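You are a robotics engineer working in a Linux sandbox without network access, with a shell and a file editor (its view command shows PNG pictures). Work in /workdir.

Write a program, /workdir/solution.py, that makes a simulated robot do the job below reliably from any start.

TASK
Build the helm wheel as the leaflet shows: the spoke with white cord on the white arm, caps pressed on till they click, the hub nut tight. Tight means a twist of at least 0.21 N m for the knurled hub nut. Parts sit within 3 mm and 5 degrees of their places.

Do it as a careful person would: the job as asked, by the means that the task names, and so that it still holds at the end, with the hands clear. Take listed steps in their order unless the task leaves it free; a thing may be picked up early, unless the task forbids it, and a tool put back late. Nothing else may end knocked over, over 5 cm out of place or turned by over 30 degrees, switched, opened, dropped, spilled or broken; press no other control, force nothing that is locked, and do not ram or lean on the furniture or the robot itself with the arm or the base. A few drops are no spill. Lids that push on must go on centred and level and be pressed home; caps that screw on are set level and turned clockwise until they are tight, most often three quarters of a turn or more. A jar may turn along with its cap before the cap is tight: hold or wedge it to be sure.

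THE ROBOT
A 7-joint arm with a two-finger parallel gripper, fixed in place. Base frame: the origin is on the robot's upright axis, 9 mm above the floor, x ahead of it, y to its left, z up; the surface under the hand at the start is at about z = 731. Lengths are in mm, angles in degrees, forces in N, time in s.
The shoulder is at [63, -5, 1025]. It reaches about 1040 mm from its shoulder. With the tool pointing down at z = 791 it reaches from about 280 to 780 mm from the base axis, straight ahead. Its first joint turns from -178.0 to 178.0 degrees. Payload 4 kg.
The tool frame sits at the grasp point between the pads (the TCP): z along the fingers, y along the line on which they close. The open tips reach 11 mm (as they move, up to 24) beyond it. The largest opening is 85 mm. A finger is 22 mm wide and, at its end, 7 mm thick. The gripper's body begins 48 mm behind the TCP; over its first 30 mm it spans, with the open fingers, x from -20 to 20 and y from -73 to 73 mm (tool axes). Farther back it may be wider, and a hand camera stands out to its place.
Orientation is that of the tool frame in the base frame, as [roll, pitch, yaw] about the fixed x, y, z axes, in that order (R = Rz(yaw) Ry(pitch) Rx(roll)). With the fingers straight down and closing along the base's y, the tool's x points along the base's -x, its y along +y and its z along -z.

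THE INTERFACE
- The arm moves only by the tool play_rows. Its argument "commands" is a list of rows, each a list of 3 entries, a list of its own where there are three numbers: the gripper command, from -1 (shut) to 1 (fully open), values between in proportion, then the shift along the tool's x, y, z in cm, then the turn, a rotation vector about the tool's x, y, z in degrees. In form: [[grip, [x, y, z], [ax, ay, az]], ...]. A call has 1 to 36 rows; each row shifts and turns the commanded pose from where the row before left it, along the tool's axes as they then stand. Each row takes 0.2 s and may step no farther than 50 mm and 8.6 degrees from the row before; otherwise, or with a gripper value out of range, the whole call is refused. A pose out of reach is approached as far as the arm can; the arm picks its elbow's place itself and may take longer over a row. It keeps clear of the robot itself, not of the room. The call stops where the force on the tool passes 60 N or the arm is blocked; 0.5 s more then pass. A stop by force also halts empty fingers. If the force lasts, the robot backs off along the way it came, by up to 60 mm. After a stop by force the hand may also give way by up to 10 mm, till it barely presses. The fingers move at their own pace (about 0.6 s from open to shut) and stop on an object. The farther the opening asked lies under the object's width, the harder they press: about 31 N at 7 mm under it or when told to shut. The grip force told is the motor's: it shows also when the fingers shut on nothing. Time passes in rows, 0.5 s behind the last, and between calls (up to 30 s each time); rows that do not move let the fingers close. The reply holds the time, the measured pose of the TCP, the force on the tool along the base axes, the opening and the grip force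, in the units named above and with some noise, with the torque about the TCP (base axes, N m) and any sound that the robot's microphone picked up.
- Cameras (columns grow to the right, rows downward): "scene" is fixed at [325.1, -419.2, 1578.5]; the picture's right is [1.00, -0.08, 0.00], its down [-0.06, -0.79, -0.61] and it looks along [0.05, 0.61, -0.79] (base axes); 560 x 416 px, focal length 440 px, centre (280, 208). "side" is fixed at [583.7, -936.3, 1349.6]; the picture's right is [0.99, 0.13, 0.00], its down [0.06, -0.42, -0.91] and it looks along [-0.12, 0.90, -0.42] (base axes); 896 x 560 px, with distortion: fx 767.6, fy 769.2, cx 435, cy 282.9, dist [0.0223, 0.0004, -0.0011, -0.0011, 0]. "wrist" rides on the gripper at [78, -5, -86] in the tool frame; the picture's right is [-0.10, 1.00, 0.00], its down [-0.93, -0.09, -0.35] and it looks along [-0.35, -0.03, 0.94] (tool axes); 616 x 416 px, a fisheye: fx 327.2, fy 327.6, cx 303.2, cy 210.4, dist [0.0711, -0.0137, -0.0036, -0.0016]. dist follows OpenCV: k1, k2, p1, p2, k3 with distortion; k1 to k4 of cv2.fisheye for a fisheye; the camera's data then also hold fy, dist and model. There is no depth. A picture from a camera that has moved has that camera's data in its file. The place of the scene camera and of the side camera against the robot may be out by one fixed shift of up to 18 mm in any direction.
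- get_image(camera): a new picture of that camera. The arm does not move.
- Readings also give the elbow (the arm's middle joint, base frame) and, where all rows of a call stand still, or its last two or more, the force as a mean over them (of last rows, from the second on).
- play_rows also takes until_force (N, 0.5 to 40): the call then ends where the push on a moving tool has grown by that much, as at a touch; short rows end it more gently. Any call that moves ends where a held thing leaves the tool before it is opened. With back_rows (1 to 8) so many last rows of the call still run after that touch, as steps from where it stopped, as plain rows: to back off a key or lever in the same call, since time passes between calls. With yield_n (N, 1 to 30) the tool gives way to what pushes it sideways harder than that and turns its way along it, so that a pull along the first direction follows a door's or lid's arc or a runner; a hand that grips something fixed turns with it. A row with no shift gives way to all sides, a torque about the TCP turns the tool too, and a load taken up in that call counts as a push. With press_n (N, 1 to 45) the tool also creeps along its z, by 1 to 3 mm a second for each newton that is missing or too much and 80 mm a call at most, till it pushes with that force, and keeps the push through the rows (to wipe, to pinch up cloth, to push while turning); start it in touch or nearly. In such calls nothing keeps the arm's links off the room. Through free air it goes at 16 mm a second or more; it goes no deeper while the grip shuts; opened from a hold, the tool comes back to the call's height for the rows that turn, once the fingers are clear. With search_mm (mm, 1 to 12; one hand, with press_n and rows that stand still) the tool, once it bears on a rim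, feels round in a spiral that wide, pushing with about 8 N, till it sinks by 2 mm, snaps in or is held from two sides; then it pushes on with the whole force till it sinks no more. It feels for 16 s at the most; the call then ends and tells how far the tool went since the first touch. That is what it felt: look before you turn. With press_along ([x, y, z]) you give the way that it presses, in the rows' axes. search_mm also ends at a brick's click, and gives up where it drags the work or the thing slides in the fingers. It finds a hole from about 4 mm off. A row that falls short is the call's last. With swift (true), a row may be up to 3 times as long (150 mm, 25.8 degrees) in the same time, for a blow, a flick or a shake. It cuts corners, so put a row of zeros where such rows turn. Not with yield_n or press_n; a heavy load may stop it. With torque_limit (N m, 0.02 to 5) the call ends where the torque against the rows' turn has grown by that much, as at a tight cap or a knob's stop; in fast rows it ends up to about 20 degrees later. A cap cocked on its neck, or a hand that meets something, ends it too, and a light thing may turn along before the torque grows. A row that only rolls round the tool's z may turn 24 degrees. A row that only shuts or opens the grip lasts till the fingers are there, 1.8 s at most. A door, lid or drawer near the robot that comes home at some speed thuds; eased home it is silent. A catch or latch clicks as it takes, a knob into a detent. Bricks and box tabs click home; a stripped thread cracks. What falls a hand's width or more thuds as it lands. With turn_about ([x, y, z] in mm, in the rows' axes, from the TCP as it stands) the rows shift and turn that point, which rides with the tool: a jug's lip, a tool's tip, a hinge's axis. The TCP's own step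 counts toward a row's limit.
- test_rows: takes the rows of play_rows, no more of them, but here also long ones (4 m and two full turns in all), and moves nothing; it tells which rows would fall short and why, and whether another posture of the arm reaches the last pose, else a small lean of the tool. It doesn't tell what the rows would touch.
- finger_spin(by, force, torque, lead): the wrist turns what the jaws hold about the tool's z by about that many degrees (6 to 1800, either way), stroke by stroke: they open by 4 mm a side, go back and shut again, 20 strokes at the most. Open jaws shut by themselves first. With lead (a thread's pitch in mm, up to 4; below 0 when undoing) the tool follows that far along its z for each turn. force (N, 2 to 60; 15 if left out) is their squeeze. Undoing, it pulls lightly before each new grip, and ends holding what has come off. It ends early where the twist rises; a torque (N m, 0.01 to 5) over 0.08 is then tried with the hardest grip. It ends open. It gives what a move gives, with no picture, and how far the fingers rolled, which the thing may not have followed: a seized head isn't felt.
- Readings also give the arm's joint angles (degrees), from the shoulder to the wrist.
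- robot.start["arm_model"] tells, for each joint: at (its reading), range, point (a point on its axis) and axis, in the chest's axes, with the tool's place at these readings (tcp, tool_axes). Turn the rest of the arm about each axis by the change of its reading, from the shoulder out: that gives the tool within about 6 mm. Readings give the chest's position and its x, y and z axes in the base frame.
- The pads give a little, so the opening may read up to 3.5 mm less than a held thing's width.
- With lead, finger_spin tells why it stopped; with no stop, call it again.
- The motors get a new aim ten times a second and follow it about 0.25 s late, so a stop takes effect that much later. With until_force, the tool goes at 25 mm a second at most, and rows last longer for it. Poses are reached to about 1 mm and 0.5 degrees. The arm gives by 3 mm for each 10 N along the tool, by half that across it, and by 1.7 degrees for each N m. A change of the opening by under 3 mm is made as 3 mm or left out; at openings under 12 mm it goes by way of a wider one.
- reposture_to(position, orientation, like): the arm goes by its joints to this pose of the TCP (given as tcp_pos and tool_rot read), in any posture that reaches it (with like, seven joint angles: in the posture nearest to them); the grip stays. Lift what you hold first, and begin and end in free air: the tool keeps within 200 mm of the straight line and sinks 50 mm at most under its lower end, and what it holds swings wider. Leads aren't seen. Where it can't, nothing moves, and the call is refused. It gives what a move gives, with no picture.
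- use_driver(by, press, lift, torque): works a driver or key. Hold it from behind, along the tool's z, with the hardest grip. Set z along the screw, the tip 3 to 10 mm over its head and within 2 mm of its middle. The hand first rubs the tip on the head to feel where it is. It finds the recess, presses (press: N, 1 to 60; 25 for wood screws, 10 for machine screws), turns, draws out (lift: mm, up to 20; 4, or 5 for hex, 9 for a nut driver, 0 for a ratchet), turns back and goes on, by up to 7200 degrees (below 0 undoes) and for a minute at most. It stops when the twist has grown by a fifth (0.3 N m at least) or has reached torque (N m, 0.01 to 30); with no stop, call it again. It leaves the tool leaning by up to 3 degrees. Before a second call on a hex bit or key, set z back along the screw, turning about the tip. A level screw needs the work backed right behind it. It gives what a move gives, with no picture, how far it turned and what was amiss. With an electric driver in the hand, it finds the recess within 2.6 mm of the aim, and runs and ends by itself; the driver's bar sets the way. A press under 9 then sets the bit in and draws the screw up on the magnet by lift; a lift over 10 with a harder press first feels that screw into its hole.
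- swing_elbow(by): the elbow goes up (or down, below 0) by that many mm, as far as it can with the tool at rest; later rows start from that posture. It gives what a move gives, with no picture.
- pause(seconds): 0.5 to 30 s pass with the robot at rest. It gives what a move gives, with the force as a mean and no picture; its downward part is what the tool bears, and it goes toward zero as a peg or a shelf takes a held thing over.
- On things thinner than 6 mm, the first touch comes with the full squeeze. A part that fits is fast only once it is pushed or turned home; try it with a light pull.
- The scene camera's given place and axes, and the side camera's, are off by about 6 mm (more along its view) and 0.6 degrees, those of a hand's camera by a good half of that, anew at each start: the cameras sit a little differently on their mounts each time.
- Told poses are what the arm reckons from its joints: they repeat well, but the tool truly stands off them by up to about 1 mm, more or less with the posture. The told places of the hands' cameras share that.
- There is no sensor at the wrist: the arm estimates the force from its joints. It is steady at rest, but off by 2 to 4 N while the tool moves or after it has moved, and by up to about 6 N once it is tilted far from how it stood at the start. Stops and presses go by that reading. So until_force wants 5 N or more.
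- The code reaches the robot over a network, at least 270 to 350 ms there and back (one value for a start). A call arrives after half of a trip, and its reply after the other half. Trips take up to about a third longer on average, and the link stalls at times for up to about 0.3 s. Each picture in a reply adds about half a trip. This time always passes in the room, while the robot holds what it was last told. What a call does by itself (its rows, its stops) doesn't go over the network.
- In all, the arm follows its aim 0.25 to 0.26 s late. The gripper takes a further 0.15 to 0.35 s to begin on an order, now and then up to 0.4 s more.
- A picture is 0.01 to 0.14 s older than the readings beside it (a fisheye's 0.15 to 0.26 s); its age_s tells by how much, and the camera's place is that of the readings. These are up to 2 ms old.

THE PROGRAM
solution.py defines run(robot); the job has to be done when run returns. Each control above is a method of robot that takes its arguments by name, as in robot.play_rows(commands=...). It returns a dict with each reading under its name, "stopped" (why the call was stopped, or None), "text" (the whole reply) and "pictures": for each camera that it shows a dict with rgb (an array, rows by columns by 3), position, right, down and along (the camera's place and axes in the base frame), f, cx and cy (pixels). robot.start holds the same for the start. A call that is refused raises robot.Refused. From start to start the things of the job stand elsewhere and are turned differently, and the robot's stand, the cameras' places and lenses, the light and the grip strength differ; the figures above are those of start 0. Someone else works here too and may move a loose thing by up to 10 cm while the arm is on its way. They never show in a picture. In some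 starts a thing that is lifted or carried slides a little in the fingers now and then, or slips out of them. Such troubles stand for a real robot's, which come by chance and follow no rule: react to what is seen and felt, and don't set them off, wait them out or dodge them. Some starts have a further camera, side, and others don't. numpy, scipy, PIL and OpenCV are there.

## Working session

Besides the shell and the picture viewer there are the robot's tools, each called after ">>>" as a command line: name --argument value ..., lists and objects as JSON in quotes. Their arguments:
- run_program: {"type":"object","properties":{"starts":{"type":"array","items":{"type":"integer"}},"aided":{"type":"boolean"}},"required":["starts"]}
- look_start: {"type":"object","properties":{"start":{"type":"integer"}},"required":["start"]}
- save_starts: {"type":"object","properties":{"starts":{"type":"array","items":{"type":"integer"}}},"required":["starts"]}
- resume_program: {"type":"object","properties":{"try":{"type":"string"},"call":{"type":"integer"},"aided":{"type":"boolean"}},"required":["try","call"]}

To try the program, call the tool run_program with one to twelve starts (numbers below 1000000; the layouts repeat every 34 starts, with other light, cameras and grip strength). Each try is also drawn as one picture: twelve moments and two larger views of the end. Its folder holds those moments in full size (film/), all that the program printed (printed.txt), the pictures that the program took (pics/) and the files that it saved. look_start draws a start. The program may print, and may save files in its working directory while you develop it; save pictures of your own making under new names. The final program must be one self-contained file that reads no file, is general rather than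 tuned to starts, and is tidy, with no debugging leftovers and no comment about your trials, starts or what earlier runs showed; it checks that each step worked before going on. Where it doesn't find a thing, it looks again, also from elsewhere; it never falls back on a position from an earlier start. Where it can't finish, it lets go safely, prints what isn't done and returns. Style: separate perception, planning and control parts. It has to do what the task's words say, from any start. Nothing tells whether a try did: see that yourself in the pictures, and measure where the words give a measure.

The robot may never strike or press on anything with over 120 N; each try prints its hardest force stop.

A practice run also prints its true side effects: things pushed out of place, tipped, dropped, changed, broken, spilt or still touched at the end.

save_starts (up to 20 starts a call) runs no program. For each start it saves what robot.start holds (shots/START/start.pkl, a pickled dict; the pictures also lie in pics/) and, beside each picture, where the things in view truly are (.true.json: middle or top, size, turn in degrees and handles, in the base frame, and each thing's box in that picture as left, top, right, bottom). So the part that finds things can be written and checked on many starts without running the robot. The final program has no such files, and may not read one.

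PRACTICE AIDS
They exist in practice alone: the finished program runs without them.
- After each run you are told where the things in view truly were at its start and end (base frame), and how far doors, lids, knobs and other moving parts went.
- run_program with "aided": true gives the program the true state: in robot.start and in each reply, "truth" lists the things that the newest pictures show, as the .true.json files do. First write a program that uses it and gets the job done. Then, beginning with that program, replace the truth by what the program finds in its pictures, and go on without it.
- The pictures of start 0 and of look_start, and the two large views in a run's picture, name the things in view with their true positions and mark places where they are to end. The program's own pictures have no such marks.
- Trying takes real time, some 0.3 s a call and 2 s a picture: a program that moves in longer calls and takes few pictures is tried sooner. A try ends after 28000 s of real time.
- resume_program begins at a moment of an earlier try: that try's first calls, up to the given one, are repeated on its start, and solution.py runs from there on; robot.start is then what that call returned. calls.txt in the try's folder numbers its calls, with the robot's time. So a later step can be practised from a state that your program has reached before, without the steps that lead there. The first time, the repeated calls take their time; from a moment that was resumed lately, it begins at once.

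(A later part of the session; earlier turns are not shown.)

>>> run_program --starts '[0,1,3,8,12,13,21,22]' --aided true

```text
start 0: the program ran to its end; ended at 137 s after 73 calls; force stops 0; side effects: none; picture: runs/005_start0/film.png
truly, at the start (base frame, mm): wheel frame middle [349.0, 392.0, 758.0], turned -40.0 degrees; king spoke middle [351.0, 667.0, 741.0], turned -134.0 degrees; spoke middle [51.0, 482.0, 741.0], turned -66.0 degrees; spoke middle [427.0, 89.0, 741.0], turned -62.0 degrees; spoke middle [141.0, 550.0, 741.0], turned -42.0 degrees; spoke middle [145.0, 665.0, 741.0], turned -68.0 degrees; spoke middle [330.0, 782.0, 741.0], turned -174.0 degrees; rim piece middle [295.0, 157.0, 741.0], turned -40.0 degrees; rim piece middle [119.0, 470.0, 741.0], turned -66.0 degrees; rim piece middle [569.0, -8.0, 741.0], turned 143.0 degrees; rim piece middle [504.0, -52.0, 741.0], turned 130.0 degrees; rim piece middle [600.0, 190.0, 741.0], turned -67.0 degrees; rim piece middle [658.0, 223.0, 741.0], turned -67.0 degrees; hub plate middle [740.0, 94.0, 739.0], turned 52.0 degrees; pin cap middle [490.0, -115.0, 738.0], turned -130.0 degrees; pin cap middle [562.0, -174.0, 738.0], turned 177.0 degrees
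truly, at the end (base frame, mm): wheel frame middle [349.0, 392.0, 758.0], turned -40.0 degrees; king spoke middle [351.0, 667.0, 741.0], turned -134.0 degrees; spoke middle [51.0, 482.0, 741.0], turned -66.0 degrees; spoke middle [427.0, 89.0, 741.0], turned -62.0 degrees; spoke middle [141.0, 550.0, 741.0], turned -42.0 degrees; spoke middle [145.0, 665.0, 741.0], turned -68.0 degrees; spoke middle [330.0, 782.0, 741.0], turned -174.0 degrees; rim piece middle [295.0, 157.0, 741.0], turned -40.0 degrees; rim piece middle [119.0, 470.0, 741.0], turned -66.0 degrees; rim piece middle [569.0, -8.0, 741.0], turned 143.0 degrees; rim piece middle [504.0, -52.0, 741.0], turned 130.0 degrees; rim piece middle [600.0, 190.0, 741.0], turned -67.0 degrees; rim piece middle [658.0, 223.0, 741.0], turned -67.0 degrees; hub plate middle [740.0, 94.0, 739.0], turned 52.0 degrees; pin cap middle [490.0, -115.0, 738.0], turned -130.0 degrees; pin cap middle [562.0, -174.0, 738.0], turned 177.0 degrees
low a turn about the tool's z of: [250.0, -130.0]
GO [740.  94. 801.] [180.   0.  52.]
play_rows 1.7s [] | time_s: 122.1 ; tcp_pos: [741.6, 94.2, 801.3] ; tool_rot: [-179.9, -0.2, 51.8] ; ft_force: [-0.4, 0.4, -0.3] ; moment: [-0.26, 0.01, -0.11] ; finger_gap: 85.1 ; grasp_force: 0.2 ; joint angles: [15.3, 66.9, 26.4, 40.4, -25.1, 76.3, 53.7] ; joints allow a turn about the tool's z of: [240.0, -130.0]
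pause 1.0s [] | time_s: 123.9 ; tcp_pos: [741.5, 94.1, 801.1] ; tool_rot: [-179.9, -0.2, 51.8] ; ft_force: [-0.5, 0.5, -0.4] ; mean force: [-0.43, 0.49, -0.45] ; moment: [-0.27, 0.0, -0.12] ; finger_gap: 85.1 ; grasp_force: 0.1 ; joint angles: [15.3, 66.9, 26.4, 40.4, -25.1, 76.3, 53.7]
get_image 1.3s ['wrist'] | taken
GO [ 614.72   76.68 1051.  ] [180.     0.     7.87]
play_rows 1.3s [] | time_s: 126.7 ; tcp_pos: [613.9, 77.0, 1051.1] ; tool_rot: [-179.9, -0.3, 7.8] ; ft_force: [1.0, 0.2, 0.2] ; moment: [-0.08, 0.21, 0.11] ; finger_gap: 85.1 ; grasp_force: 0.1 ; joint angles: [25.9, 38.1, 40.3, 57.1, -23.7, 91.6, 14.8] ; joints allow a turn about the tool's z of: [210.0, -180.0]
GO [ 490. -115. 1051.] [180.   0.  50.]
play_rows 1.0s [] | time_s: 128.7 ; tcp_pos: [490.4, -115.0, 1051.8] ; tool_rot: [-179.7, 0.1, 50.1] ; ft_force: [0.9, -0.1, -0.9] ; moment: [-0.01, 0.09, -0.11] ; finger_gap: 85.1 ; grasp_force: 0.0 ; joint angles: [9.8, 21.0, 36.6, 82.9, -12.5, 80.5, 77.2] ; joints allow a turn about the tool's z of: [290.0, -110.0]
GO [ 490. -115.  801.] [180.   0.  50.]
play_rows 1.2s [] | time_s: 130.7 ; tcp_pos: [490.8, -116.8, 800.3] ; tool_rot: [180.0, 0.3, 49.9] ; ft_force: [0.1, 0.9, -0.1] ; moment: [-0.45, -0.01, -0.11] ; finger_gap: 85.1 ; grasp_force: 0.0 ; joint angles: [3.2, 39.3, 27.4, 105.9, -25.9, 41.2, 88.7] ; joints allow a turn about the tool's z of: [300.0, -170.0]
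pause 0.9s [] | time_s: 132.6 ; tcp_pos: [491.1, -116.0, 801.0] ; tool_rot: [-180.0, 0.1, 49.9] ; ft_force: [0.6, 1.0, 0.4] ; mean force: [0.62, 1.08, 0.3] ; moment: [-0.44, -0.03, -0.09] ; finger_gap: 85.1 ; grasp_force: 0.0 ; joint angles: [3.2, 39.2, 27.3, 105.9, -26.0, 41.1, 88.7]
get_image 1.2s ['wrist'] | taken
GO [ 490. -115. 1051.] [180.     0.   -14.97]
play_rows 1.9s [] | time_s: 136.5 ; tcp_pos: [488.8, -114.7, 1050.1] ; tool_rot: [179.9, -0.3, -14.9] ; ft_force: [0.5, 0.4, -0.7] ; moment: [-0.23, 0.14, -0.09] ; finger_gap: 85.1 ; grasp_force: 0.2 ; joint angles: [21.6, 24.2, 55.8, 84.5, -20.1, 81.6, 19.7] ; joints allow a turn about the tool's z of: [230.0, -170.0]

start 1: the program ran to its end; ended at 131 s after 73 calls; force stops 0; side effects: none; picture: runs/005_start1/film.png
truly, at the start (base frame, mm): wheel frame middle [316.0, 414.0, 765.0], turned 132.0 degrees; king spoke middle [290.0, 731.0, 748.0], turned 54.0 degrees; spoke middle [108.0, 339.0, 748.0], turned -43.0 degrees; spoke middle [510.0, 166.0, 748.0], turned -46.0 degrees; spoke middle [82.0, 541.0, 748.0], turned 46.0 degrees; spoke middle [700.0, 301.0, 748.0], turned 138.0 degrees; spoke middle [2.0, 641.0, 748.0], turned -32.0 degrees; rim piece middle [394.0, 95.0, 748.0], turned -50.0 degrees; rim piece middle [199.0, 548.0, 748.0], turned -141.0 degrees; rim piece middle [67.0, 806.0, 748.0], turned -72.0 degrees; rim piece middle [553.0, 212.0, 748.0], turned -37.0 degrees; rim piece middle [539.0, 291.0, 748.0], turned -29.0 degrees; rim piece middle [465.0, 125.0, 748.0], turned 136.0 degrees; hub plate middle [581.0, 41.0, 746.0], turned -144.0 degrees; pin cap middle [643.0, -21.0, 745.0], turned -107.0 degrees; pin cap middle [423.0, 289.0, 745.0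], turned -117.0 degrees
truly, at the end (base frame, mm): wheel frame middle [316.0, 414.0, 765.0], turned 132.0 degrees; king spoke middle [290.0, 731.0, 748.0], turned 54.0 degrees; spoke middle [108.0, 339.0, 748.0], turned -43.0 degrees; spoke middle [510.0, 166.0, 748.0], turned -46.0 degrees; spoke middle [82.0, 541.0, 748.0], turned 46.0 degrees; spoke middle [700.0, 301.0, 748.0], turned 138.0 degrees; spoke middle [2.0, 641.0, 748.0], turned -32.0 degrees; rim piece middle [394.0, 95.0, 748.0], turned -50.0 degrees; rim piece middle [199.0, 548.0, 748.0], turned -141.0 degrees; rim piece middle [67.0, 806.0, 748.0], turned -72.0 degrees; rim piece middle [553.0, 212.0, 748.0], turned -37.0 degrees; rim piece middle [539.0, 291.0, 748.0], turned -29.0 degrees; rim piece middle [465.0, 125.0, 748.0], turned 136.0 degrees; hub plate middle [581.0, 41.0, 746.0], turned -144.0 degrees; pin cap middle [643.0, -21.0, 745.0], turned -107.0 degrees; pin cap middle [423.0, 289.0, 745.0], turned -117.0 degrees
.6] ; joints allow a turn about the tool's z of: [240.0, -150.0]
GO [581.  41. 808.] [180.   0.  36.]
play_rows 1.1s [] | time_s: 117.1 ; tcp_pos: [581.3, 42.1, 807.4] ; tool_rot: [-179.8, 0.0, 35.6] ; ft_force: [-0.5, 1.5, 0.2] ; moment: [-0.13, 0.06, 0.02] ; finger_gap: 85.3 ; grasp_force: 0.1 ; joint angles: [16.4, 44.6, 20.1, 89.2, -18.8, 49.6, 46.3] ; joints allow a turn about the tool's z of: [250.0, -190.0]
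pause 0.9s [] | time_s: 118.9 ; tcp_pos: [581.1, 42.1, 808.3] ; tool_rot: [-179.8, -0.2, 35.6] ; ft_force: [0.1, 0.4, 2.0] ; mean force: [0.12, 0.45, 1.92] ; moment: [-0.08, 0.12, 0.16] ; finger_gap: 85.3 ; grasp_force: 0.0 ; joint angles: [16.4, 44.5, 20.1, 89.3, -18.8, 49.5, 46.4]
get_image 1.2s ['wrist'] | taken
GO [ 581.   41. 1058.] [180.    0.    4.5]
play_rows 1.2s [] | time_s: 121.4 ; tcp_pos: [581.5, 41.3, 1058.8] ; tool_rot: [-179.9, 0.1, 4.6] ; ft_force: [-1.6, -0.2, 0.0] ; moment: [-0.04, 0.02, -0.02] ; finger_gap: 85.3 ; grasp_force: 0.0 ; joint angles: [21.6, 31.6, 32.7, 64.8, -16.5, 88.0, 12.3] ; joints allow a turn about the tool's z of: [210.0, -180.0]
GO [ 619.64  -20.16 1058.  ] [180.   0.  73.]
play_rows 1.4s [] | time_s: 124.1 ; tcp_pos: [620.2, -19.9, 1058.3] ; tool_rot: [-180.0, 0.4, 73.2] ; ft_force: [-1.4, 2.8, -0.2] ; moment: [-0.36, -0.02, -0.08] ; finger_gap: 85.3 ; grasp_force: 0.0 ; joint angles: [6.0, 36.0, 17.5, 54.3, -9.8, 90.9, 81.4] ; joints allow a turn about the tool's z of: [280.0, -100.0]
GO [643. -21. 808.] [180.   0.  73.]
play_rows 1.1s [] | time_s: 126.1 ; tcp_pos: [643.8, -20.8, 807.9] ; tool_rot: [180.0, -0.1, 73.0] ; ft_force: [1.0, 0.3, 0.5] ; moment: [0.01, 0.32, 0.17] ; finger_gap: 85.3 ; grasp_force: 0.1 ; joint angles: [5.4, 50.6, 14.7, 74.3, -13.7, 56.8, 84.7] ; joints allow a turn about the tool's z of: [290.0, -130.0]
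pause 1.0s [] | time_s: 127.9 ; tcp_pos: [643.3, -20.5, 807.8] ; tool_rot: [179.9, -0.2, 73.0] ; ft_force: [-2.2, 1.6, 0.8] ; mean force: [-2.22, 1.6, 0.76] ; moment: [-0.05, -0.11, 0.15] ; finger_gap: 85.3 ; grasp_force: 0.2 ; joint angles: [5.4, 50.5, 14.7, 74.4, -13.8, 56.7, 84.8]
get_image 1.1s ['wrist'] | taken
GO [ 619.64  -20.16 1058.  ] [180.     0.    -2.06]
play_rows 1.5s [] | time_s: 131.2 ; tcp_pos: [620.3, -19.9, 1056.9] ; tool_rot: [-179.8, -0.1, -2.3] ; ft_force: [-1.0, 1.3, 1.1] ; moment: [0.02, 0.13, 0.18] ; finger_gap: 85.3 ; grasp_force: 0.0 ; joint angles: [14.1, 37.9, 36.9, 55.3, -21.9, 92.5, 13.2] ; joints allow a turn about the tool's z of: [210.0, -180.0]

start 3: the program ran to its end; ended at 127 s after 68 calls; force stops 0; side effects: none; picture: runs/005_start3/film.png
truly, at the start (base frame, mm): wheel frame middle [429.0, 424.0, 761.0], turned -67.0 degrees; king spoke middle [329.0, 615.0, 744.0], turned -147.0 degrees; spoke middle [72.0, 470.0, 744.0], turned -47.0 degrees; spoke middle [793.0, 143.0, 744.0], turned 23.0 degrees; spoke middle [328.0, 213.0, 744.0], turned -84.0 degrees; spoke middle [203.0, 682.0, 744.0], turned -58.0 degrees; spoke middle [69.0, 581.0, 744.0], turned 117.0 degrees; rim piece middle [191.0, 602.0, 744.0], turned 125.0 degrees; rim piece middle [477.0, 73.0, 744.0], turned -57.0 degrees; rim piece middle [533.0, 106.0, 744.0], turned -61.0 degrees; rim piece middle [574.0, 151.0, 744.0], turned -60.0 degrees; rim piece middle [482.0, 756.0, 744.0], turned 17.0 degrees; rim piece middle [639.0, 10.0, 744.0], turned 177.0 degrees; hub plate middle [797.0, 22.0, 742.0], turned 38.0 degrees; pin cap middle [506.0, -66.0, 741.0], turned 139.0 degrees; pin cap middle [731.0, 54.0, 741.0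], turned 11.0 degrees
truly, at the end (base frame, mm): wheel frame middle [429.0, 424.0, 761.0], turned -67.0 degrees; king spoke middle [329.0, 615.0, 744.0], turned -147.0 degrees; spoke middle [72.0, 470.0, 744.0], turned -47.0 degrees; spoke middle [793.0, 143.0, 744.0], turned 23.0 degrees; spoke middle [328.0, 213.0, 744.0], turned -84.0 degrees; spoke middle [203.0, 682.0, 744.0], turned -58.0 degrees; spoke middle [69.0, 581.0, 744.0], turned 117.0 degrees; rim piece middle [191.0, 602.0, 744.0], turned 125.0 degrees; rim piece middle [477.0, 73.0, 744.0], turned -57.0 degrees; rim piece middle [533.0, 106.0, 744.0], turned -61.0 degrees; rim piece middle [574.0, 151.0, 744.0], turned -60.0 degrees; rim piece middle [482.0, 756.0, 744.0], turned 17.0 degrees; rim piece middle [639.0, 10.0, 744.0], turned 177.0 degrees; hub plate middle [797.0, 22.0, 742.0], turned 38.0 degrees; pin cap middle [506.0, -66.0, 741.0], turned 139.0 degrees; pin cap middle [731.0, 54.0, 741.0], turned 11.0 degrees
s allow a turn about the tool's z of: [160.0, -240.0]
GO [477.  73. 804.] [180.   0. -57.]
play_rows 1.3s [] | time_s: 112.8 ; tcp_pos: [475.9, 71.9, 803.4] ; tool_rot: [179.7, 0.0, -57.1] ; ft_force: [-1.8, -0.8, -1.7] ; moment: [0.08, -0.15, -0.03] ; finger_gap: 85.3 ; grasp_force: 0.1 ; joint angles: [33.8, 38.6, 35.3, 110.5, -32.8, 41.5, -36.1] ; joints allow a turn about the tool's z of: [170.0, -300.0]
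pause 0.9s [] | time_s: 114.6 ; tcp_pos: [475.9, 72.3, 803.9] ; tool_rot: [179.8, 0.0, -57.1] ; ft_force: [-2.4, -1.8, -2.6] ; mean force: [-2.49, -1.74, -2.49] ; moment: [0.2, -0.23, -0.07] ; finger_gap: 85.3 ; grasp_force: 0.0 ; joint angles: [33.8, 38.5, 35.3, 110.6, -32.8, 41.4, -36.0]
get_image 1.1s ['wrist'] | taken
GO [ 477.   73. 1054.] [180.     0.     9.93]
play_rows 1.5s [] | time_s: 117.9 ; tcp_pos: [477.6, 73.0, 1054.4] ; tool_rot: [-179.8, 0.1, 9.9] ; ft_force: [2.8, -0.9, -1.4] ; moment: [-0.13, 0.45, -0.09] ; finger_gap: 85.3 ; grasp_force: 0.1 ; joint angles: [30.4, 16.8, 28.4, 86.6, -8.3, 78.8, 8.5] ; joints allow a turn about the tool's z of: [230.0, -180.0]
GO [ 506.  -66. 1054.] [180.   0. -41.]
play_rows 1.2s [] | time_s: 120.2 ; tcp_pos: [506.0, -66.2, 1054.2] ; tool_rot: [-179.9, 0.1, -41.0] ; ft_force: [0.4, -1.4, -1.1] ; moment: [-0.02, 0.13, 0.0] ; finger_gap: 85.3 ; grasp_force: 0.1 ; joint angles: [19.7, 22.6, 42.9, 81.9, -15.4, 81.6, -17.8] ; joints allow a turn about the tool's z of: [190.0, -210.0]
GO [506. -66. 804.] [180.   0. -41.]
play_rows 1.1s [] | time_s: 122.3 ; tcp_pos: [506.1, -67.4, 803.7] ; tool_rot: [179.7, -0.3, -40.8] ; ft_force: [2.1, 0.5, 1.3] ; moment: [-0.24, 0.35, -0.17] ; finger_gap: 85.3 ; grasp_force: 0.1 ; joint angles: [13.2, 40.3, 32.7, 105.1, -30.0, 43.3, -5.2] ; joints allow a turn about the tool's z of: [200.0, -260.0]
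pause 0.8s [] | time_s: 124.2 ; tcp_pos: [506.2, -67.2, 804.0] ; tool_rot: [179.7, -0.3, -40.8] ; ft_force: [1.9, 0.6, 1.3] ; mean force: [2.02, 0.61, 1.28] ; moment: [-0.26, 0.32, -0.16] ; finger_gap: 85.3 ; grasp_force: 0.1 ; joint angles: [13.2, 40.3, 32.7, 105.1, -30.0, 43.3, -5.2]
get_image 1.3s ['wrist'] | taken
GO [ 506.  -66. 1054.] [180.     0.    -8.42]
play_rows 1.1s [] | time_s: 126.7 ; tcp_pos: [505.1, -66.5, 1054.4] ; tool_rot: [179.9, -0.1, -8.7] ; ft_force: [-0.1, -1.8, -1.3] ; moment: [0.14, -0.02, 0.13] ; finger_gap: 85.3 ; grasp_force: 0.1 ; joint angles: [14.1, 20.9, 33.4, 82.0, -11.4, 80.4, 10.7] ; joints allow a turn about the tool's z of: [230.0, -180.0]

start 8: the program ran to its end; ended at 138 s after 73 calls; force stops 0; side effects: none; picture: runs/005_start8/film.png
truly, at the start (base frame, mm): wheel frame middle [417.0, 342.0, 773.0], turned -50.0 degrees; king spoke middle [567.0, 83.0, 756.0], turned 110.0 degrees; spoke middle [79.0, 476.0, 756.0], turned -56.0 degrees; spoke middle [130.0, 521.0, 756.0], turned -43.0 degrees; spoke middle [225.0, 427.0, 756.0], turned 38.0 degrees; spoke middle [208.0, 561.0, 756.0], turned 119.0 degrees; spoke middle [242.0, 672.0, 756.0], turned -44.0 degrees; rim piece middle [516.0, -17.0, 756.0], turned -42.0 degrees; rim piece middle [494.0, 566.0, 756.0], turned -37.0 degrees; rim piece middle [757.0, 261.0, 756.0], turned 43.0 degrees; rim piece middle [696.0, -6.0, 756.0], turned 81.0 degrees; rim piece middle [700.0, 116.0, 756.0], turned -53.0 degrees; rim piece middle [656.0, 298.0, 756.0], turned -121.0 degrees; hub plate middle [911.0, 158.0, 754.0], turned -9.0 degrees; pin cap middle [721.0, -116.0, 753.0], turned -165.0 degrees; pin cap middle [759.0, -144.0, 753.0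], turned -39.0 degrees
truly, at the end (base frame, mm): wheel frame middle [417.0, 342.0, 773.0], turned -50.0 degrees; king spoke middle [567.0, 83.0, 756.0], turned 110.0 degrees; spoke middle [79.0, 476.0, 756.0], turned -56.0 degrees; spoke middle [130.0, 521.0, 756.0], turned -43.0 degrees; spoke middle [225.0, 427.0, 756.0], turned 38.0 degrees; spoke middle [208.0, 561.0, 756.0], turned 119.0 degrees; spoke middle [242.0, 672.0, 756.0], turned -44.0 degrees; rim piece middle [516.0, -17.0, 756.0], turned -42.0 degrees; rim piece middle [494.0, 566.0, 756.0], turned -37.0 degrees; rim piece middle [757.0, 261.0, 756.0], turned 43.0 degrees; rim piece middle [696.0, -6.0, 756.0], turned 81.0 degrees; rim piece middle [700.0, 116.0, 756.0], turned -53.0 degrees; rim piece middle [656.0, 298.0, 756.0], turned -121.0 degrees; hub plate middle [911.0, 158.0, 754.0], turned -9.0 degrees; pin cap middle [721.0, -116.0, 753.0], turned -165.0 degrees; pin cap middle [759.0, -144.0, 753.0], turned -39.0 degrees
tool's z of: [190.0, -210.0]
GO [516. -17. 816.] [180.   0. -42.]
play_rows 1.6s [] | time_s: 125.3 ; tcp_pos: [516.1, -18.8, 815.2] ; tool_rot: [-180.0, 0.0, -42.1] ; ft_force: [-3.1, -0.3, 0.2] ; moment: [-0.08, -0.53, -0.02] ; finger_gap: 85.1 ; grasp_force: 0.0 ; joint angles: [25.1, 42.3, 43.1, 103.7, -37.4, 49.2, -6.0] ; joints allow a turn about the tool's z of: [190.0, -270.0]
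pause 0.9s [] | time_s: 127.2 ; tcp_pos: [516.2, -18.7, 815.2] ; tool_rot: [-180.0, 0.0, -42.1] ; ft_force: [-3.1, -0.4, 0.3] ; mean force: [-3.11, -0.34, 0.26] ; moment: [-0.07, -0.54, -0.02] ; finger_gap: 85.1 ; grasp_force: 0.1 ; joint angles: [25.1, 42.3, 43.1, 103.7, -37.4, 49.2, -6.0]
get_image 1.1s ['wrist'] | taken
GO [ 516.  -17. 1066.] [180.     0.    -2.14]
play_rows 1.2s [] | time_s: 129.7 ; tcp_pos: [515.9, -16.2, 1066.9] ; tool_rot: [179.6, -0.1, -2.1] ; ft_force: [-2.5, -1.4, -0.8] ; moment: [0.28, -0.51, -0.02] ; finger_gap: 85.1 ; grasp_force: 0.1 ; joint angles: [26.8, 23.1, 44.3, 79.1, -15.6, 83.9, 14.7] ; joints allow a turn about the tool's z of: [220.0, -170.0]
GO [ 611.57  -96.8  1066.  ] [180.   0.  15.]
play_rows 0.8s [] | time_s: 131.1 ; tcp_pos: [612.3, -96.1, 1064.3] ; tool_rot: [-179.7, 0.4, 15.1] ; ft_force: [-1.8, -0.2, 0.1] ; moment: [-0.22, -0.29, -0.1] ; finger_gap: 85.1 ; grasp_force: 0.0 ; joint angles: [5.7, 38.4, 36.9, 52.9, -22.0, 94.9, 38.1] ; joints allow a turn about the tool's z of: [230.0, -150.0]
GO [ 721. -116.  816.] [180.   0.  15.]
play_rows 1.2s [] | time_s: 133.5 ; tcp_pos: [722.0, -116.3, 817.0] ; tool_rot: [-179.9, -0.3, 15.0] ; ft_force: [-1.9, -0.1, 0.9] ; moment: [-0.17, -0.47, -0.03] ; finger_gap: 85.1 ; grasp_force: 0.0 ; joint angles: [0.7, 63.9, 33.1, 46.7, -30.6, 75.6, 38.5] ; joints allow a turn about the tool's z of: [220.0, -150.0]
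pause 0.9s [] | time_s: 135.3 ; tcp_pos: [722.0, -116.3, 817.0] ; tool_rot: [-179.9, -0.3, 15.0] ; ft_force: [-1.9, 0.5, 1.1] ; mean force: [-1.86, 0.51, 1.13] ; moment: [-0.25, -0.46, -0.02] ; finger_gap: 85.1 ; grasp_force: 0.2 ; joint angles: [0.8, 63.9, 33.1, 46.8, -30.6, 75.5, 38.5]
get_image 1.1s ['wrist'] | taken
GO [ 611.57  -96.8  1066.  ] [180.     0.    -9.95]
play_rows 1.3s [] | time_s: 138.0 ; tcp_pos: [610.1, -96.6, 1066.0] ; tool_rot: [179.8, -0.2, -9.9] ; ft_force: [-1.7, -0.2, 1.1] ; moment: [-0.03, -0.38, -0.05] ; finger_gap: 85.1 ; grasp_force: 0.1 ; joint angles: [8.2, 38.3, 41.9, 54.4, -24.4, 94.4, 14.9] ; joints allow a turn about the tool's z of: [210.0, -180.0]

start 12: the program ran to its end; ended at 137 s after 73 calls; force stops 0; side effects: none; picture: runs/005_start12/film.png
truly, at the start (base frame, mm): wheel frame middle [421.0, 62.0, 772.0], turned 91.0 degrees; king spoke middle [466.0, -214.0, 755.0], turned -93.0 degrees; spoke middle [474.0, 336.0, 755.0], turned -115.0 degrees; spoke middle [290.0, -309.0, 755.0], turned -101.0 degrees; spoke middle [407.0, 334.0, 755.0], turned 88.0 degrees; spoke middle [448.0, -410.0, 755.0], turned 75.0 degrees; spoke middle [613.0, 38.0, 755.0], turned 91.0 degrees; rim piece middle [346.0, 301.0, 755.0], turned 79.0 degrees; rim piece middle [610.0, 271.0, 755.0], turned 74.0 degrees; rim piece middle [345.0, -162.0, 755.0], turned -33.0 degrees; rim piece middle [376.0, -308.0, 755.0], turned -91.0 degrees; rim piece middle [690.0, -328.0, 755.0], turned 164.0 degrees; rim piece middle [272.0, 298.0, 755.0], turned 96.0 degrees; hub plate middle [555.0, -519.0, 753.0], turned -50.0 degrees; pin cap middle [372.0, -522.0, 752.0], turned 175.0 degrees; pin cap middle [303.0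, -420.0, 752.0], turned -136.0 degrees
truly, at the end (base frame, mm): wheel frame middle [421.0, 62.0, 772.0], turned 91.0 degrees; king spoke middle [466.0, -214.0, 755.0], turned -93.0 degrees; spoke middle [474.0, 336.0, 755.0], turned -115.0 degrees; spoke middle [290.0, -309.0, 755.0], turned -101.0 degrees; spoke middle [407.0, 334.0, 755.0], turned 88.0 degrees; spoke middle [448.0, -410.0, 755.0], turned 75.0 degrees; spoke middle [613.0, 38.0, 755.0], turned 91.0 degrees; rim piece middle [346.0, 301.0, 755.0], turned 79.0 degrees; rim piece middle [610.0, 271.0, 755.0], turned 74.0 degrees; rim piece middle [345.0, -162.0, 755.0], turned -33.0 degrees; rim piece middle [376.0, -308.0, 755.0], turned -91.0 degrees; rim piece middle [690.0, -328.0, 755.0], turned 164.0 degrees; rim piece middle [272.0, 298.0, 755.0], turned 96.0 degrees; hub plate middle [555.0, -519.0, 753.0], turned -50.0 degrees; pin cap middle [372.0, -522.0, 752.0], turned 175.0 degrees; pin cap middle [303.0, -420.0, 752.0], turned -136.0 degrees
 the tool's z of: [260.0, -140.0]
GO [346. 301. 815.] [180.   0.  79.]
play_rows 1.1s [] | time_s: 120.1 ; tcp_pos: [346.0, 300.5, 814.9] ; tool_rot: [-180.0, 0.1, 78.9] ; ft_force: [-2.4, -1.4, 2.1] ; moment: [0.21, -0.36, 0.01] ; finger_gap: 85.1 ; grasp_force: 0.0 ; joint angles: [56.7, 33.3, 14.7, 111.1, -13.1, 37.3, 45.1] ; joints allow a turn about the tool's z of: [270.0, -200.0]
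pause 0.9s [] | time_s: 121.9 ; tcp_pos: [346.0, 300.6, 815.4] ; tool_rot: [179.9, 0.0, 78.9] ; ft_force: [-2.3, -1.2, 2.2] ; mean force: [-2.34, -1.23, 2.2] ; moment: [0.18, -0.35, 0.03] ; finger_gap: 85.1 ; grasp_force: 0.0 ; joint angles: [56.7, 33.2, 14.7, 111.2, -13.1, 37.2, 45.1]
get_image 1.5s ['wrist'] | taken
GO [ 346.  301. 1065.] [180.     0.    46.46]
play_rows 1.1s [] | time_s: 124.5 ; tcp_pos: [346.6, 301.4, 1065.0] ; tool_rot: [-179.9, 0.1, 46.7] ; ft_force: [-0.9, -1.7, 1.3] ; moment: [0.13, -0.31, 0.1] ; finger_gap: 85.1 ; grasp_force: 0.0 ; joint angles: [66.5, 15.2, 27.1, 86.5, -7.0, 80.1, 7.7] ; joints allow a turn about the tool's z of: [230.0, -180.0]
GO [ 347.3  -480.68 1065.  ] [180.   0.  -5.]
play_rows 2.3s [] | time_s: 129.0 ; tcp_pos: [346.7, -481.7, 1063.0] ; tool_rot: [-179.5, 0.2, -4.9] ; ft_force: [-0.6, -0.9, -0.7] ; moment: [0.08, -0.24, -0.12] ; finger_gap: 85.1 ; grasp_force: 0.0 ; joint angles: [-35.9, 43.2, 59.7, 53.7, -36.7, 99.4, 75.8] ; joints allow a turn about the tool's z of: [260.0, -110.0]
GO [ 372. -522.  815.] [180.   0.  -5.]
play_rows 1.2s [] | time_s: 131.0 ; tcp_pos: [372.3, -523.0, 816.6] ; tool_rot: [179.6, -0.1, -4.9] ; ft_force: [-1.2, -1.1, 1.3] ; moment: [0.18, -0.22, 0.11] ; finger_gap: 85.1 ; grasp_force: 0.1 ; joint angles: [-36.2, 60.5, 52.6, 68.4, -46.7, 71.6, 82.3] ; joints allow a turn about the tool's z of: [260.0, -150.0]
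pause 0.9s [] | time_s: 132.9 ; tcp_pos: [372.4, -523.0, 816.8] ; tool_rot: [179.6, -0.1, -4.9] ; ft_force: [-1.5, -1.4, 1.3] ; mean force: [-1.53, -1.37, 1.31] ; moment: [0.3, -0.29, 0.11] ; finger_gap: 85.1 ; grasp_force: 0.1 ; joint angles: [-36.2, 60.4, 52.6, 68.4, -46.7, 71.5, 82.3]
get_image 1.2s ['wrist'] | taken
GO [ 347.3  -480.68 1065.  ] [180.     0.   -59.13]
play_rows 1.5s [] | time_s: 136.4 ; tcp_pos: [346.9, -481.1, 1064.3] ; tool_rot: [-179.8, -0.1, -59.4] ; ft_force: [-0.2, -1.5, 0.5] ; moment: [0.02, -0.18, -0.11] ; finger_gap: 85.1 ; grasp_force: 0.1 ; joint angles: [-33.0, 45.7, 69.7, 54.7, -43.5, 101.6, 24.9] ; joints allow a turn about the tool's z of: [210.0, -160.0]

start 13: the program ran to its end; ended at 141 s after 73 calls; force stops 0; side effects: none; picture: runs/005_start13/film.png
truly, at the start (base frame, mm): wheel frame middle [267.0, 441.0, 766.0], turned -59.0 degrees; king spoke middle [24.0, 652.0, 749.0], turned -41.0 degrees; spoke middle [-151.0, 537.0, 749.0], turned 150.0 degrees; spoke middle [508.0, 253.0, 749.0], turned 148.0 degrees; spoke middle [471.0, 177.0, 749.0], turned -65.0 degrees; spoke middle [555.0, 402.0, 749.0], turned -32.0 degrees; spoke middle [95.0, 810.0, 749.0], turned 129.0 degrees; rim piece middle [293.0, 175.0, 749.0], turned 141.0 degrees; rim piece middle [74.0, 469.0, 749.0], turned -141.0 degrees; rim piece middle [634.0, 29.0, 749.0], turned 47.0 degrees; rim piece middle [-51.0, 605.0, 749.0], turned 124.0 degrees; rim piece middle [83.0, 666.0, 749.0], turned 156.0 degrees; rim piece middle [717.0, 514.0, 749.0], turned 81.0 degrees; hub plate middle [681.0, 193.0, 747.0], turned 165.0 degrees; pin cap middle [366.0, 225.0, 746.0], turned 4.0 degrees; pin cap middle [371.0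, 112.0, 746.0], turned 122.0 degrees
truly, at the end (base frame, mm): wheel frame middle [267.0, 441.0, 766.0], turned -59.0 degrees; king spoke middle [24.0, 652.0, 749.0], turned -41.0 degrees; spoke middle [-151.0, 537.0, 749.0], turned 150.0 degrees; spoke middle [508.0, 253.0, 749.0], turned 148.0 degrees; spoke middle [471.0, 177.0, 749.0], turned -65.0 degrees; spoke middle [555.0, 402.0, 749.0], turned -32.0 degrees; spoke middle [95.0, 810.0, 749.0], turned 129.0 degrees; rim piece middle [293.0, 175.0, 749.0], turned 141.0 degrees; rim piece middle [74.0, 469.0, 749.0], turned -141.0 degrees; rim piece middle [634.0, 29.0, 749.0], turned 47.0 degrees; rim piece middle [-51.0, 605.0, 749.0], turned 124.0 degrees; rim piece middle [83.0, 666.0, 749.0], turned 156.0 degrees; rim piece middle [717.0, 514.0, 749.0], turned 81.0 degrees; hub plate middle [681.0, 193.0, 747.0], turned 165.0 degrees; pin cap middle [366.0, 225.0, 746.0], turned 4.0 degrees; pin cap middle [371.0, 112.0, 746.0], turned 122.0 degrees
 about the tool's z of: [140.0, -240.0]
GO [681. 193. 809.] [180.   0. -15.]
play_rows 1.5s [] | time_s: 126.0 ; tcp_pos: [681.5, 193.7, 808.0] ; tool_rot: [-180.0, 0.1, -15.2] ; ft_force: [0.0, 0.5, -0.7] ; moment: [-0.15, -0.05, -0.02] ; finger_gap: 85.1 ; grasp_force: 0.0 ; joint angles: [1.8, 66.4, -45.2, 52.3, 42.3, 74.6, -52.6] ; joints allow a turn about the tool's z of: [160.0, -230.0]
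pause 0.9s [] | time_s: 127.8 ; tcp_pos: [681.5, 193.7, 808.1] ; tool_rot: [-180.0, 0.1, -15.2] ; ft_force: [-0.1, 0.5, -0.6] ; mean force: [-0.08, 0.41, -0.6] ; moment: [-0.18, -0.06, -0.02] ; finger_gap: 85.1 ; grasp_force: 0.1 ; joint angles: [1.8, 66.4, -45.2, 52.3, 42.3, 74.6, -52.6]
get_image 1.2s ['wrist'] | taken
GO [ 594.77  166.2  1059.  ] [180.     0.    17.26]
play_rows 1.5s [] | time_s: 131.2 ; tcp_pos: [594.7, 165.3, 1057.7] ; tool_rot: [-179.6, 0.0, 17.4] ; ft_force: [-1.0, -0.2, 0.2] ; moment: [0.01, -0.01, -0.04] ; finger_gap: 85.1 ; grasp_force: 0.1 ; joint angles: [-5.0, 45.5, -58.6, 52.9, 37.5, 97.1, -21.0] ; joints allow a turn about the tool's z of: [170.0, -210.0]
GO [ 366.  225. 1059.] [180.   0.   4.]
play_rows 1.4s [] | time_s: 134.0 ; tcp_pos: [366.3, 225.6, 1059.5] ; tool_rot: [179.7, -0.3, 3.9] ; ft_force: [-0.4, 0.4, -0.1] ; moment: [-0.12, 0.02, -0.14] ; finger_gap: 85.1 ; grasp_force: 0.1 ; joint angles: [-11.7, 21.7, -67.7, 91.4, 20.7, 80.7, -54.0] ; joints allow a turn about the tool's z of: [130.0, -270.0]
GO [366. 225. 809.] [180.   0.   4.]
play_rows 1.0s [] | time_s: 136.0 ; tcp_pos: [364.7, 225.1, 808.5] ; tool_rot: [-180.0, 0.2, 4.0] ; ft_force: [-1.5, 0.1, 0.6] ; moment: [-0.06, -0.17, -0.15] ; finger_gap: 85.1 ; grasp_force: 0.1 ; joint angles: [4.4, 40.6, -46.5, 116.5, 44.3, 42.4, -75.0] ; joints allow a turn about the tool's z of: [210.0, -280.0]
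pause 1.0s [] | time_s: 137.8 ; tcp_pos: [365.0, 225.1, 809.3] ; tool_rot: [-180.0, 0.0, 3.9] ; ft_force: [-1.4, 0.0, 0.5] ; mean force: [-1.36, 0.01, 0.48] ; moment: [-0.15, -0.17, -0.12] ; finger_gap: 85.1 ; grasp_force: 0.0 ; joint angles: [4.4, 40.4, -46.5, 116.6, 44.4, 42.3, -75.1]
get_image 1.1s ['wrist'] | taken
GO [ 366.  225. 1059.] [180.     0.    36.33]
play_rows 1.1s [] | time_s: 140.4 ; tcp_pos: [366.5, 224.8, 1059.1] ; tool_rot: [-179.8, 0.1, 36.3] ; ft_force: [-0.7, -0.5, -0.7] ; moment: [0.04, -0.08, -0.07] ; finger_gap: 85.1 ; grasp_force: 0.1 ; joint angles: [-15.5, 27.2, -77.9, 91.3, 26.5, 83.4, -28.0] ; joints allow a turn about the tool's z of: [170.0, -240.0]

start 21: the program ran to its end; ended at 124 s after 68 calls; force stops 0; side effects: none; picture: runs/005_start21/film.png
truly, at the start (base frame, mm): wheel frame middle [392.0, 474.0, 774.0], turned -131.0 degrees; king spoke middle [795.0, 426.0, 757.0], turned 136.0 degrees; spoke middle [220.0, 788.0, 757.0], turned -179.0 degrees; spoke middle [194.0, 511.0, 757.0], turned 36.0 degrees; spoke middle [2.0, 577.0, 757.0], turned -39.0 degrees; spoke middle [56.0, 662.0, 757.0], turned -29.0 degrees; spoke middle [81.0, 747.0, 757.0], turned 141.0 degrees; rim piece middle [414.0, 166.0, 757.0], turned 39.0 degrees; rim piece middle [530.0, 68.0, 757.0], turned 32.0 degrees; rim piece middle [783.0, -16.0, 757.0], turned -143.0 degrees; rim piece middle [620.0, 197.0, 757.0], turned -29.0 degrees; rim piece middle [629.0, 291.0, 757.0], turned -14.0 degrees; rim piece middle [49.0, 407.0, 757.0], turned 142.0 degrees; hub plate middle [795.0, 192.0, 755.0], turned 156.0 degrees; pin cap middle [281.0, 203.0, 754.0], turned -44.0 degrees; pin cap middle [588.0, 134.0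, 754.0], turned -107.0 degrees
truly, at the end (base frame, mm): wheel frame middle [392.0, 474.0, 774.0], turned -131.0 degrees; king spoke middle [795.0, 426.0, 757.0], turned 136.0 degrees; spoke middle [220.0, 788.0, 757.0], turned -179.0 degrees; spoke middle [194.0, 511.0, 757.0], turned 36.0 degrees; spoke middle [2.0, 577.0, 757.0], turned -39.0 degrees; spoke middle [56.0, 662.0, 757.0], turned -29.0 degrees; spoke middle [81.0, 747.0, 757.0], turned 141.0 degrees; rim piece middle [414.0, 166.0, 757.0], turned 39.0 degrees; rim piece middle [530.0, 68.0, 757.0], turned 32.0 degrees; rim piece middle [783.0, -16.0, 757.0], turned -143.0 degrees; rim piece middle [620.0, 197.0, 757.0], turned -29.0 degrees; rim piece middle [629.0, 291.0, 757.0], turned -14.0 degrees; rim piece middle [49.0, 407.0, 757.0], turned 142.0 degrees; hub plate middle [795.0, 192.0, 755.0], turned 156.0 degrees; pin cap middle [281.0, 203.0, 754.0], turned -44.0 degrees; pin cap middle [588.0, 134.0, 754.0], turned -107.0 degrees
8, 0.9, 79.1, 12.9] ; joints allow a turn about the tool's z of: [190.0, -170.0]
GO [414. 166. 817.] [180.   0.  39.]
play_rows 1.6s [] | time_s: 109.4 ; tcp_pos: [415.0, 165.5, 818.0] ; tool_rot: [180.0, -0.2, 38.8] ; ft_force: [0.5, -2.2, 1.9] ; moment: [0.28, 0.06, 0.14] ; finger_gap: 85.1 ; grasp_force: 0.1 ; joint angles: [21.5, 30.8, -4.5, 115.1, 4.1, 34.1, 10.0] ; joints allow a turn about the tool's z of: [250.0, -220.0]
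pause 0.9s [] | time_s: 111.3 ; tcp_pos: [415.0, 165.6, 818.0] ; tool_rot: [180.0, -0.2, 38.8] ; ft_force: [0.5, -2.2, 1.9] ; mean force: [0.49, -2.2, 1.91] ; moment: [0.25, 0.08, 0.13] ; finger_gap: 85.1 ; grasp_force: 0.1 ; joint angles: [21.5, 30.8, -4.5, 115.1, 4.1, 34.1, 10.0]
get_image 1.2s ['wrist'] | taken
GO [ 414.  166. 1067.] [180.     0.    25.12]
play_rows 1.2s [] | time_s: 113.8 ; tcp_pos: [413.6, 165.8, 1066.8] ; tool_rot: [179.8, -0.3, 25.2] ; ft_force: [-0.8, -1.0, 0.0] ; moment: [0.05, -0.14, 0.1] ; finger_gap: 85.1 ; grasp_force: 0.0 ; joint angles: [22.4, 11.1, -3.4, 90.2, 0.9, 78.4, -0.7] ; joints allow a turn about the tool's z of: [180.0, -180.0]
GO [ 281.  203. 1067.] [180.   0. -44.]
play_rows 1.4s [] | time_s: 116.5 ; tcp_pos: [281.1, 203.9, 1067.5] ; tool_rot: [179.7, -0.1, -44.0] ; ft_force: [1.1, -1.9, 2.6] ; moment: [0.3, 0.1, 0.06] ; finger_gap: 85.1 ; grasp_force: 0.0 ; joint angles: [35.1, -0.4, -7.3, 103.0, 0.1, 77.7, -86.5] ; joints allow a turn about the tool's z of: [90.0, -260.0]
GO [281. 203. 817.] [180.   0. -44.]
play_rows 1.0s [] | time_s: 118.5 ; tcp_pos: [279.9, 204.3, 816.6] ; tool_rot: [179.9, 0.4, -43.8] ; ft_force: [1.7, -0.2, 2.4] ; moment: [-0.04, 0.28, 0.08] ; finger_gap: 85.1 ; grasp_force: 0.1 ; joint angles: [37.6, 23.8, -5.9, 131.3, 4.8, 25.3, -91.2] ; joints allow a turn about the tool's z of: [160.0, -340.0]
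pause 0.9s [] | time_s: 120.3 ; tcp_pos: [280.2, 204.4, 817.0] ; tool_rot: [180.0, 0.3, -43.8] ; ft_force: [2.0, -0.5, 2.9] ; mean force: [1.97, -0.48, 2.91] ; moment: [0.0, 0.31, 0.05] ; finger_gap: 85.1 ; grasp_force: 0.1 ; joint angles: [37.7, 23.6, -5.9, 131.4, 4.8, 25.2, -91.2]
get_image 1.4s ['wrist'] | taken
GO [ 281.  203. 1067.] [180.     0.    42.57]
play_rows 1.5s [] | time_s: 123.8 ; tcp_pos: [280.9, 202.5, 1066.6] ; tool_rot: [-180.0, -0.4, 42.6] ; ft_force: [1.9, -1.6, 0.3] ; moment: [0.14, 0.23, 0.1] ; finger_gap: 85.1 ; grasp_force: 0.0 ; joint angles: [22.0, -0.8, -19.9, 103.4, -0.2, 76.9, 0.8] ; joints allow a turn about the tool's z of: [170.0, -170.0]

start 22: the program ran to its end; ended at 126 s after 68 calls; force stops 0; side effects: none; picture: runs/005_start22/film.png
truly, at the start (base frame, mm): wheel frame middle [524.0, 66.0, 770.0], turned -98.0 degrees; king spoke middle [638.0, 432.0, 753.0], turned 89.0 degrees; spoke middle [305.0, 446.0, 753.0], turned -86.0 degrees; spoke middle [397.0, -240.0, 753.0], turned -84.0 degrees; spoke middle [392.0, 460.0, 753.0], turned 75.0 degrees; spoke middle [524.0, -445.0, 753.0], turned -53.0 degrees; spoke middle [483.0, 389.0, 753.0], turned -67.0 degrees; rim piece middle [450.0, 231.0, 753.0], turned -171.0 degrees; rim piece middle [445.0, -204.0, 753.0], turned -82.0 degrees; rim piece middle [505.0, -253.0, 753.0], turned -93.0 degrees; rim piece middle [646.0, -217.0, 753.0], turned 92.0 degrees; rim piece middle [518.0, 433.0, 753.0], turned 106.0 degrees; rim piece middle [746.0, -168.0, 753.0], turned 151.0 degrees; hub plate middle [811.0, -325.0, 751.0], turned -140.0 degrees; pin cap middle [470.0, -463.0, 750.0], turned 80.0 degrees; pin cap middle [684.0, -340.0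, 750.0], turned -20.0 degrees
truly, at the end (base frame, mm): wheel frame middle [524.0, 66.0, 770.0], turned -98.0 degrees; king spoke middle [638.0, 432.0, 753.0], turned 89.0 degrees; spoke middle [305.0, 446.0, 753.0], turned -86.0 degrees; spoke middle [397.0, -240.0, 753.0], turned -84.0 degrees; spoke middle [392.0, 460.0, 753.0], turned 75.0 degrees; spoke middle [524.0, -445.0, 753.0], turned -53.0 degrees; spoke middle [483.0, 389.0, 753.0], turned -67.0 degrees; rim piece middle [450.0, 231.0, 753.0], turned -171.0 degrees; rim piece middle [445.0, -204.0, 753.0], turned -82.0 degrees; rim piece middle [505.0, -253.0, 753.0], turned -93.0 degrees; rim piece middle [646.0, -217.0, 753.0], turned 92.0 degrees; rim piece middle [518.0, 433.0, 753.0], turned 106.0 degrees; rim piece middle [746.0, -168.0, 753.0], turned 151.0 degrees; hub plate middle [811.0, -325.0, 751.0], turned -140.0 degrees; pin cap middle [470.0, -463.0, 750.0], turned 80.0 degrees; pin cap middle [684.0, -340.0, 750.0], turned -20.0 degrees
about the tool's z of: [200.0, -200.0]
GO [450. 231. 813.] [180.   0.   9.]
play_rows 1.5s [] | time_s: 108.6 ; tcp_pos: [451.4, 230.5, 813.6] ; tool_rot: [-179.7, -0.3, 8.9] ; ft_force: [0.8, -0.8, 0.4] ; moment: [0.1, 0.02, 0.15] ; finger_gap: 85.3 ; grasp_force: 0.0 ; joint angles: [45.4, 37.6, 22.6, 104.1, -20.7, 42.1, -2.6] ; joints allow a turn about the tool's z of: [210.0, -250.0]
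pause 0.9s [] | time_s: 110.3 ; tcp_pos: [451.3, 230.6, 813.5] ; tool_rot: [-179.7, -0.3, 8.9] ; ft_force: [0.8, -0.8, 0.4] ; mean force: [0.77, -0.83, 0.38] ; moment: [0.12, -0.01, 0.14] ; finger_gap: 85.3 ; grasp_force: 0.1 ; joint angles: [45.4, 37.6, 22.6, 104.1, -20.7, 42.1, -2.6]
get_image 1.2s ['wrist'] | taken
GO [ 450.  231. 1063.] [180.     0.    30.64]
play_rows 1.5s [] | time_s: 113.6 ; tcp_pos: [449.7, 232.5, 1062.3] ; tool_rot: [-179.9, 0.1, 30.8] ; ft_force: [0.9, 0.1, 1.2] ; moment: [-0.08, 0.0, 0.28] ; finger_gap: 85.3 ; grasp_force: 0.0 ; joint angles: [46.3, 20.4, 23.2, 79.6, -8.0, 81.7, 7.6] ; joints allow a turn about the tool's z of: [230.0, -180.0]
GO [ 431.26 -419.25 1063.  ] [-180.    0. -100.]
play_rows 2.7s [] | time_s: 118.5 ; tcp_pos: [432.2, -419.1, 1067.9] ; tool_rot: [-179.7, -0.4, -100.0] ; ft_force: [-0.5, -0.8, 0.7] ; moment: [0.11, -0.15, 0.0] ; finger_gap: 85.3 ; grasp_force: 0.1 ; joint angles: [-25.2, 41.7, 57.3, 54.2, -34.5, 97.9, -31.2] ; joints allow a turn about the tool's z of: [150.0, -230.0]
GO [ 470. -463.  813.] [-180.    0. -100.]
play_rows 1.1s [] | time_s: 120.7 ; tcp_pos: [468.5, -462.8, 812.1] ; tool_rot: [179.7, 0.1, -100.0] ; ft_force: [0.5, 0.2, 0.4] ; moment: [-0.12, -0.07, 0.15] ; finger_gap: 85.3 ; grasp_force: 0.0 ; joint angles: [-27.4, 61.4, 50.4, 65.1, -45.0, 72.4, -25.4] ; joints allow a turn about the tool's z of: [160.0, -250.0]
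pause 1.0s [] | time_s: 122.5 ; tcp_pos: [468.9, -462.4, 812.5] ; tool_rot: [179.8, 0.1, -99.9] ; ft_force: [0.8, 0.3, 0.5] ; mean force: [0.77, 0.24, 0.52] ; moment: [-0.18, 0.03, 0.19] ; finger_gap: 85.3 ; grasp_force: 0.1 ; joint angles: [-27.3, 61.3, 50.4, 65.3, -45.0, 72.3, -25.4]
get_image 1.1s ['wrist'] | taken
GO [ 431.26 -419.25 1063.  ] [180.     0.   -48.47]
play_rows 1.5s [] | time_s: 126.0 ; tcp_pos: [431.0, -420.3, 1062.4] ; tool_rot: [179.9, 0.2, -48.5] ; ft_force: [-0.1, 0.6, 1.7] ; moment: [-0.2, 0.03, 0.19] ; finger_gap: 85.3 ; grasp_force: 0.0 ; joint angles: [-29.4, 39.6, 45.4, 54.0, -27.0, 95.4, 16.2] ; joints allow a turn about the tool's z of: [210.0, -170.0]
```

```bash
cd /workdir; mkdir -p data; for s in 0 1 3 8 12 13 21 22; do cp runs/005_start$s/log.pkl data/s$s.pkl; done; ls -la data
python3 - <<'E'
import sys; sys.path.insert(0,'/workdir/dev')
from base import *
rows=[]
for s in (1,13,21,22):
    L=pickle.load(open(f'data/s{s}.pkl','rb'))
    rows.append(np.hstack([L[i]['pic']['rgb'][...,::-1] for i in (3,8,9)]))
cv2.imwrite('tmp/a.png',np.vstack(rows))
E
```

```text
total 141592
drwxr-xr-x 2 agent agent     4096 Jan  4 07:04 .
drwxr-xr-x 9 agent agent     4096 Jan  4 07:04 ..
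-rw-r--r-- 1 agent agent 18410678 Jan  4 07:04 s0.pkl
-rw-r--r-- 1 agent agent 18410676 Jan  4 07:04 s1.pkl
-rw-r--r-- 1 agent agent 18410673 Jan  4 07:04 s12.pkl
-rw-r--r-- 1 agent agent 18410674 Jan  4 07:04 s13.pkl
-rw-r--r-- 1 agent agent 17639039 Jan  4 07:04 s21.pkl
-rw-r--r-- 1 agent agent 17639044 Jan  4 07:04 s22.pkl
-rw-r--r-- 1 agent agent 17639039 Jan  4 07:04 s3.pkl
-rw-r--r-- 1 agent agent 18410671 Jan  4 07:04 s8.pkl
```

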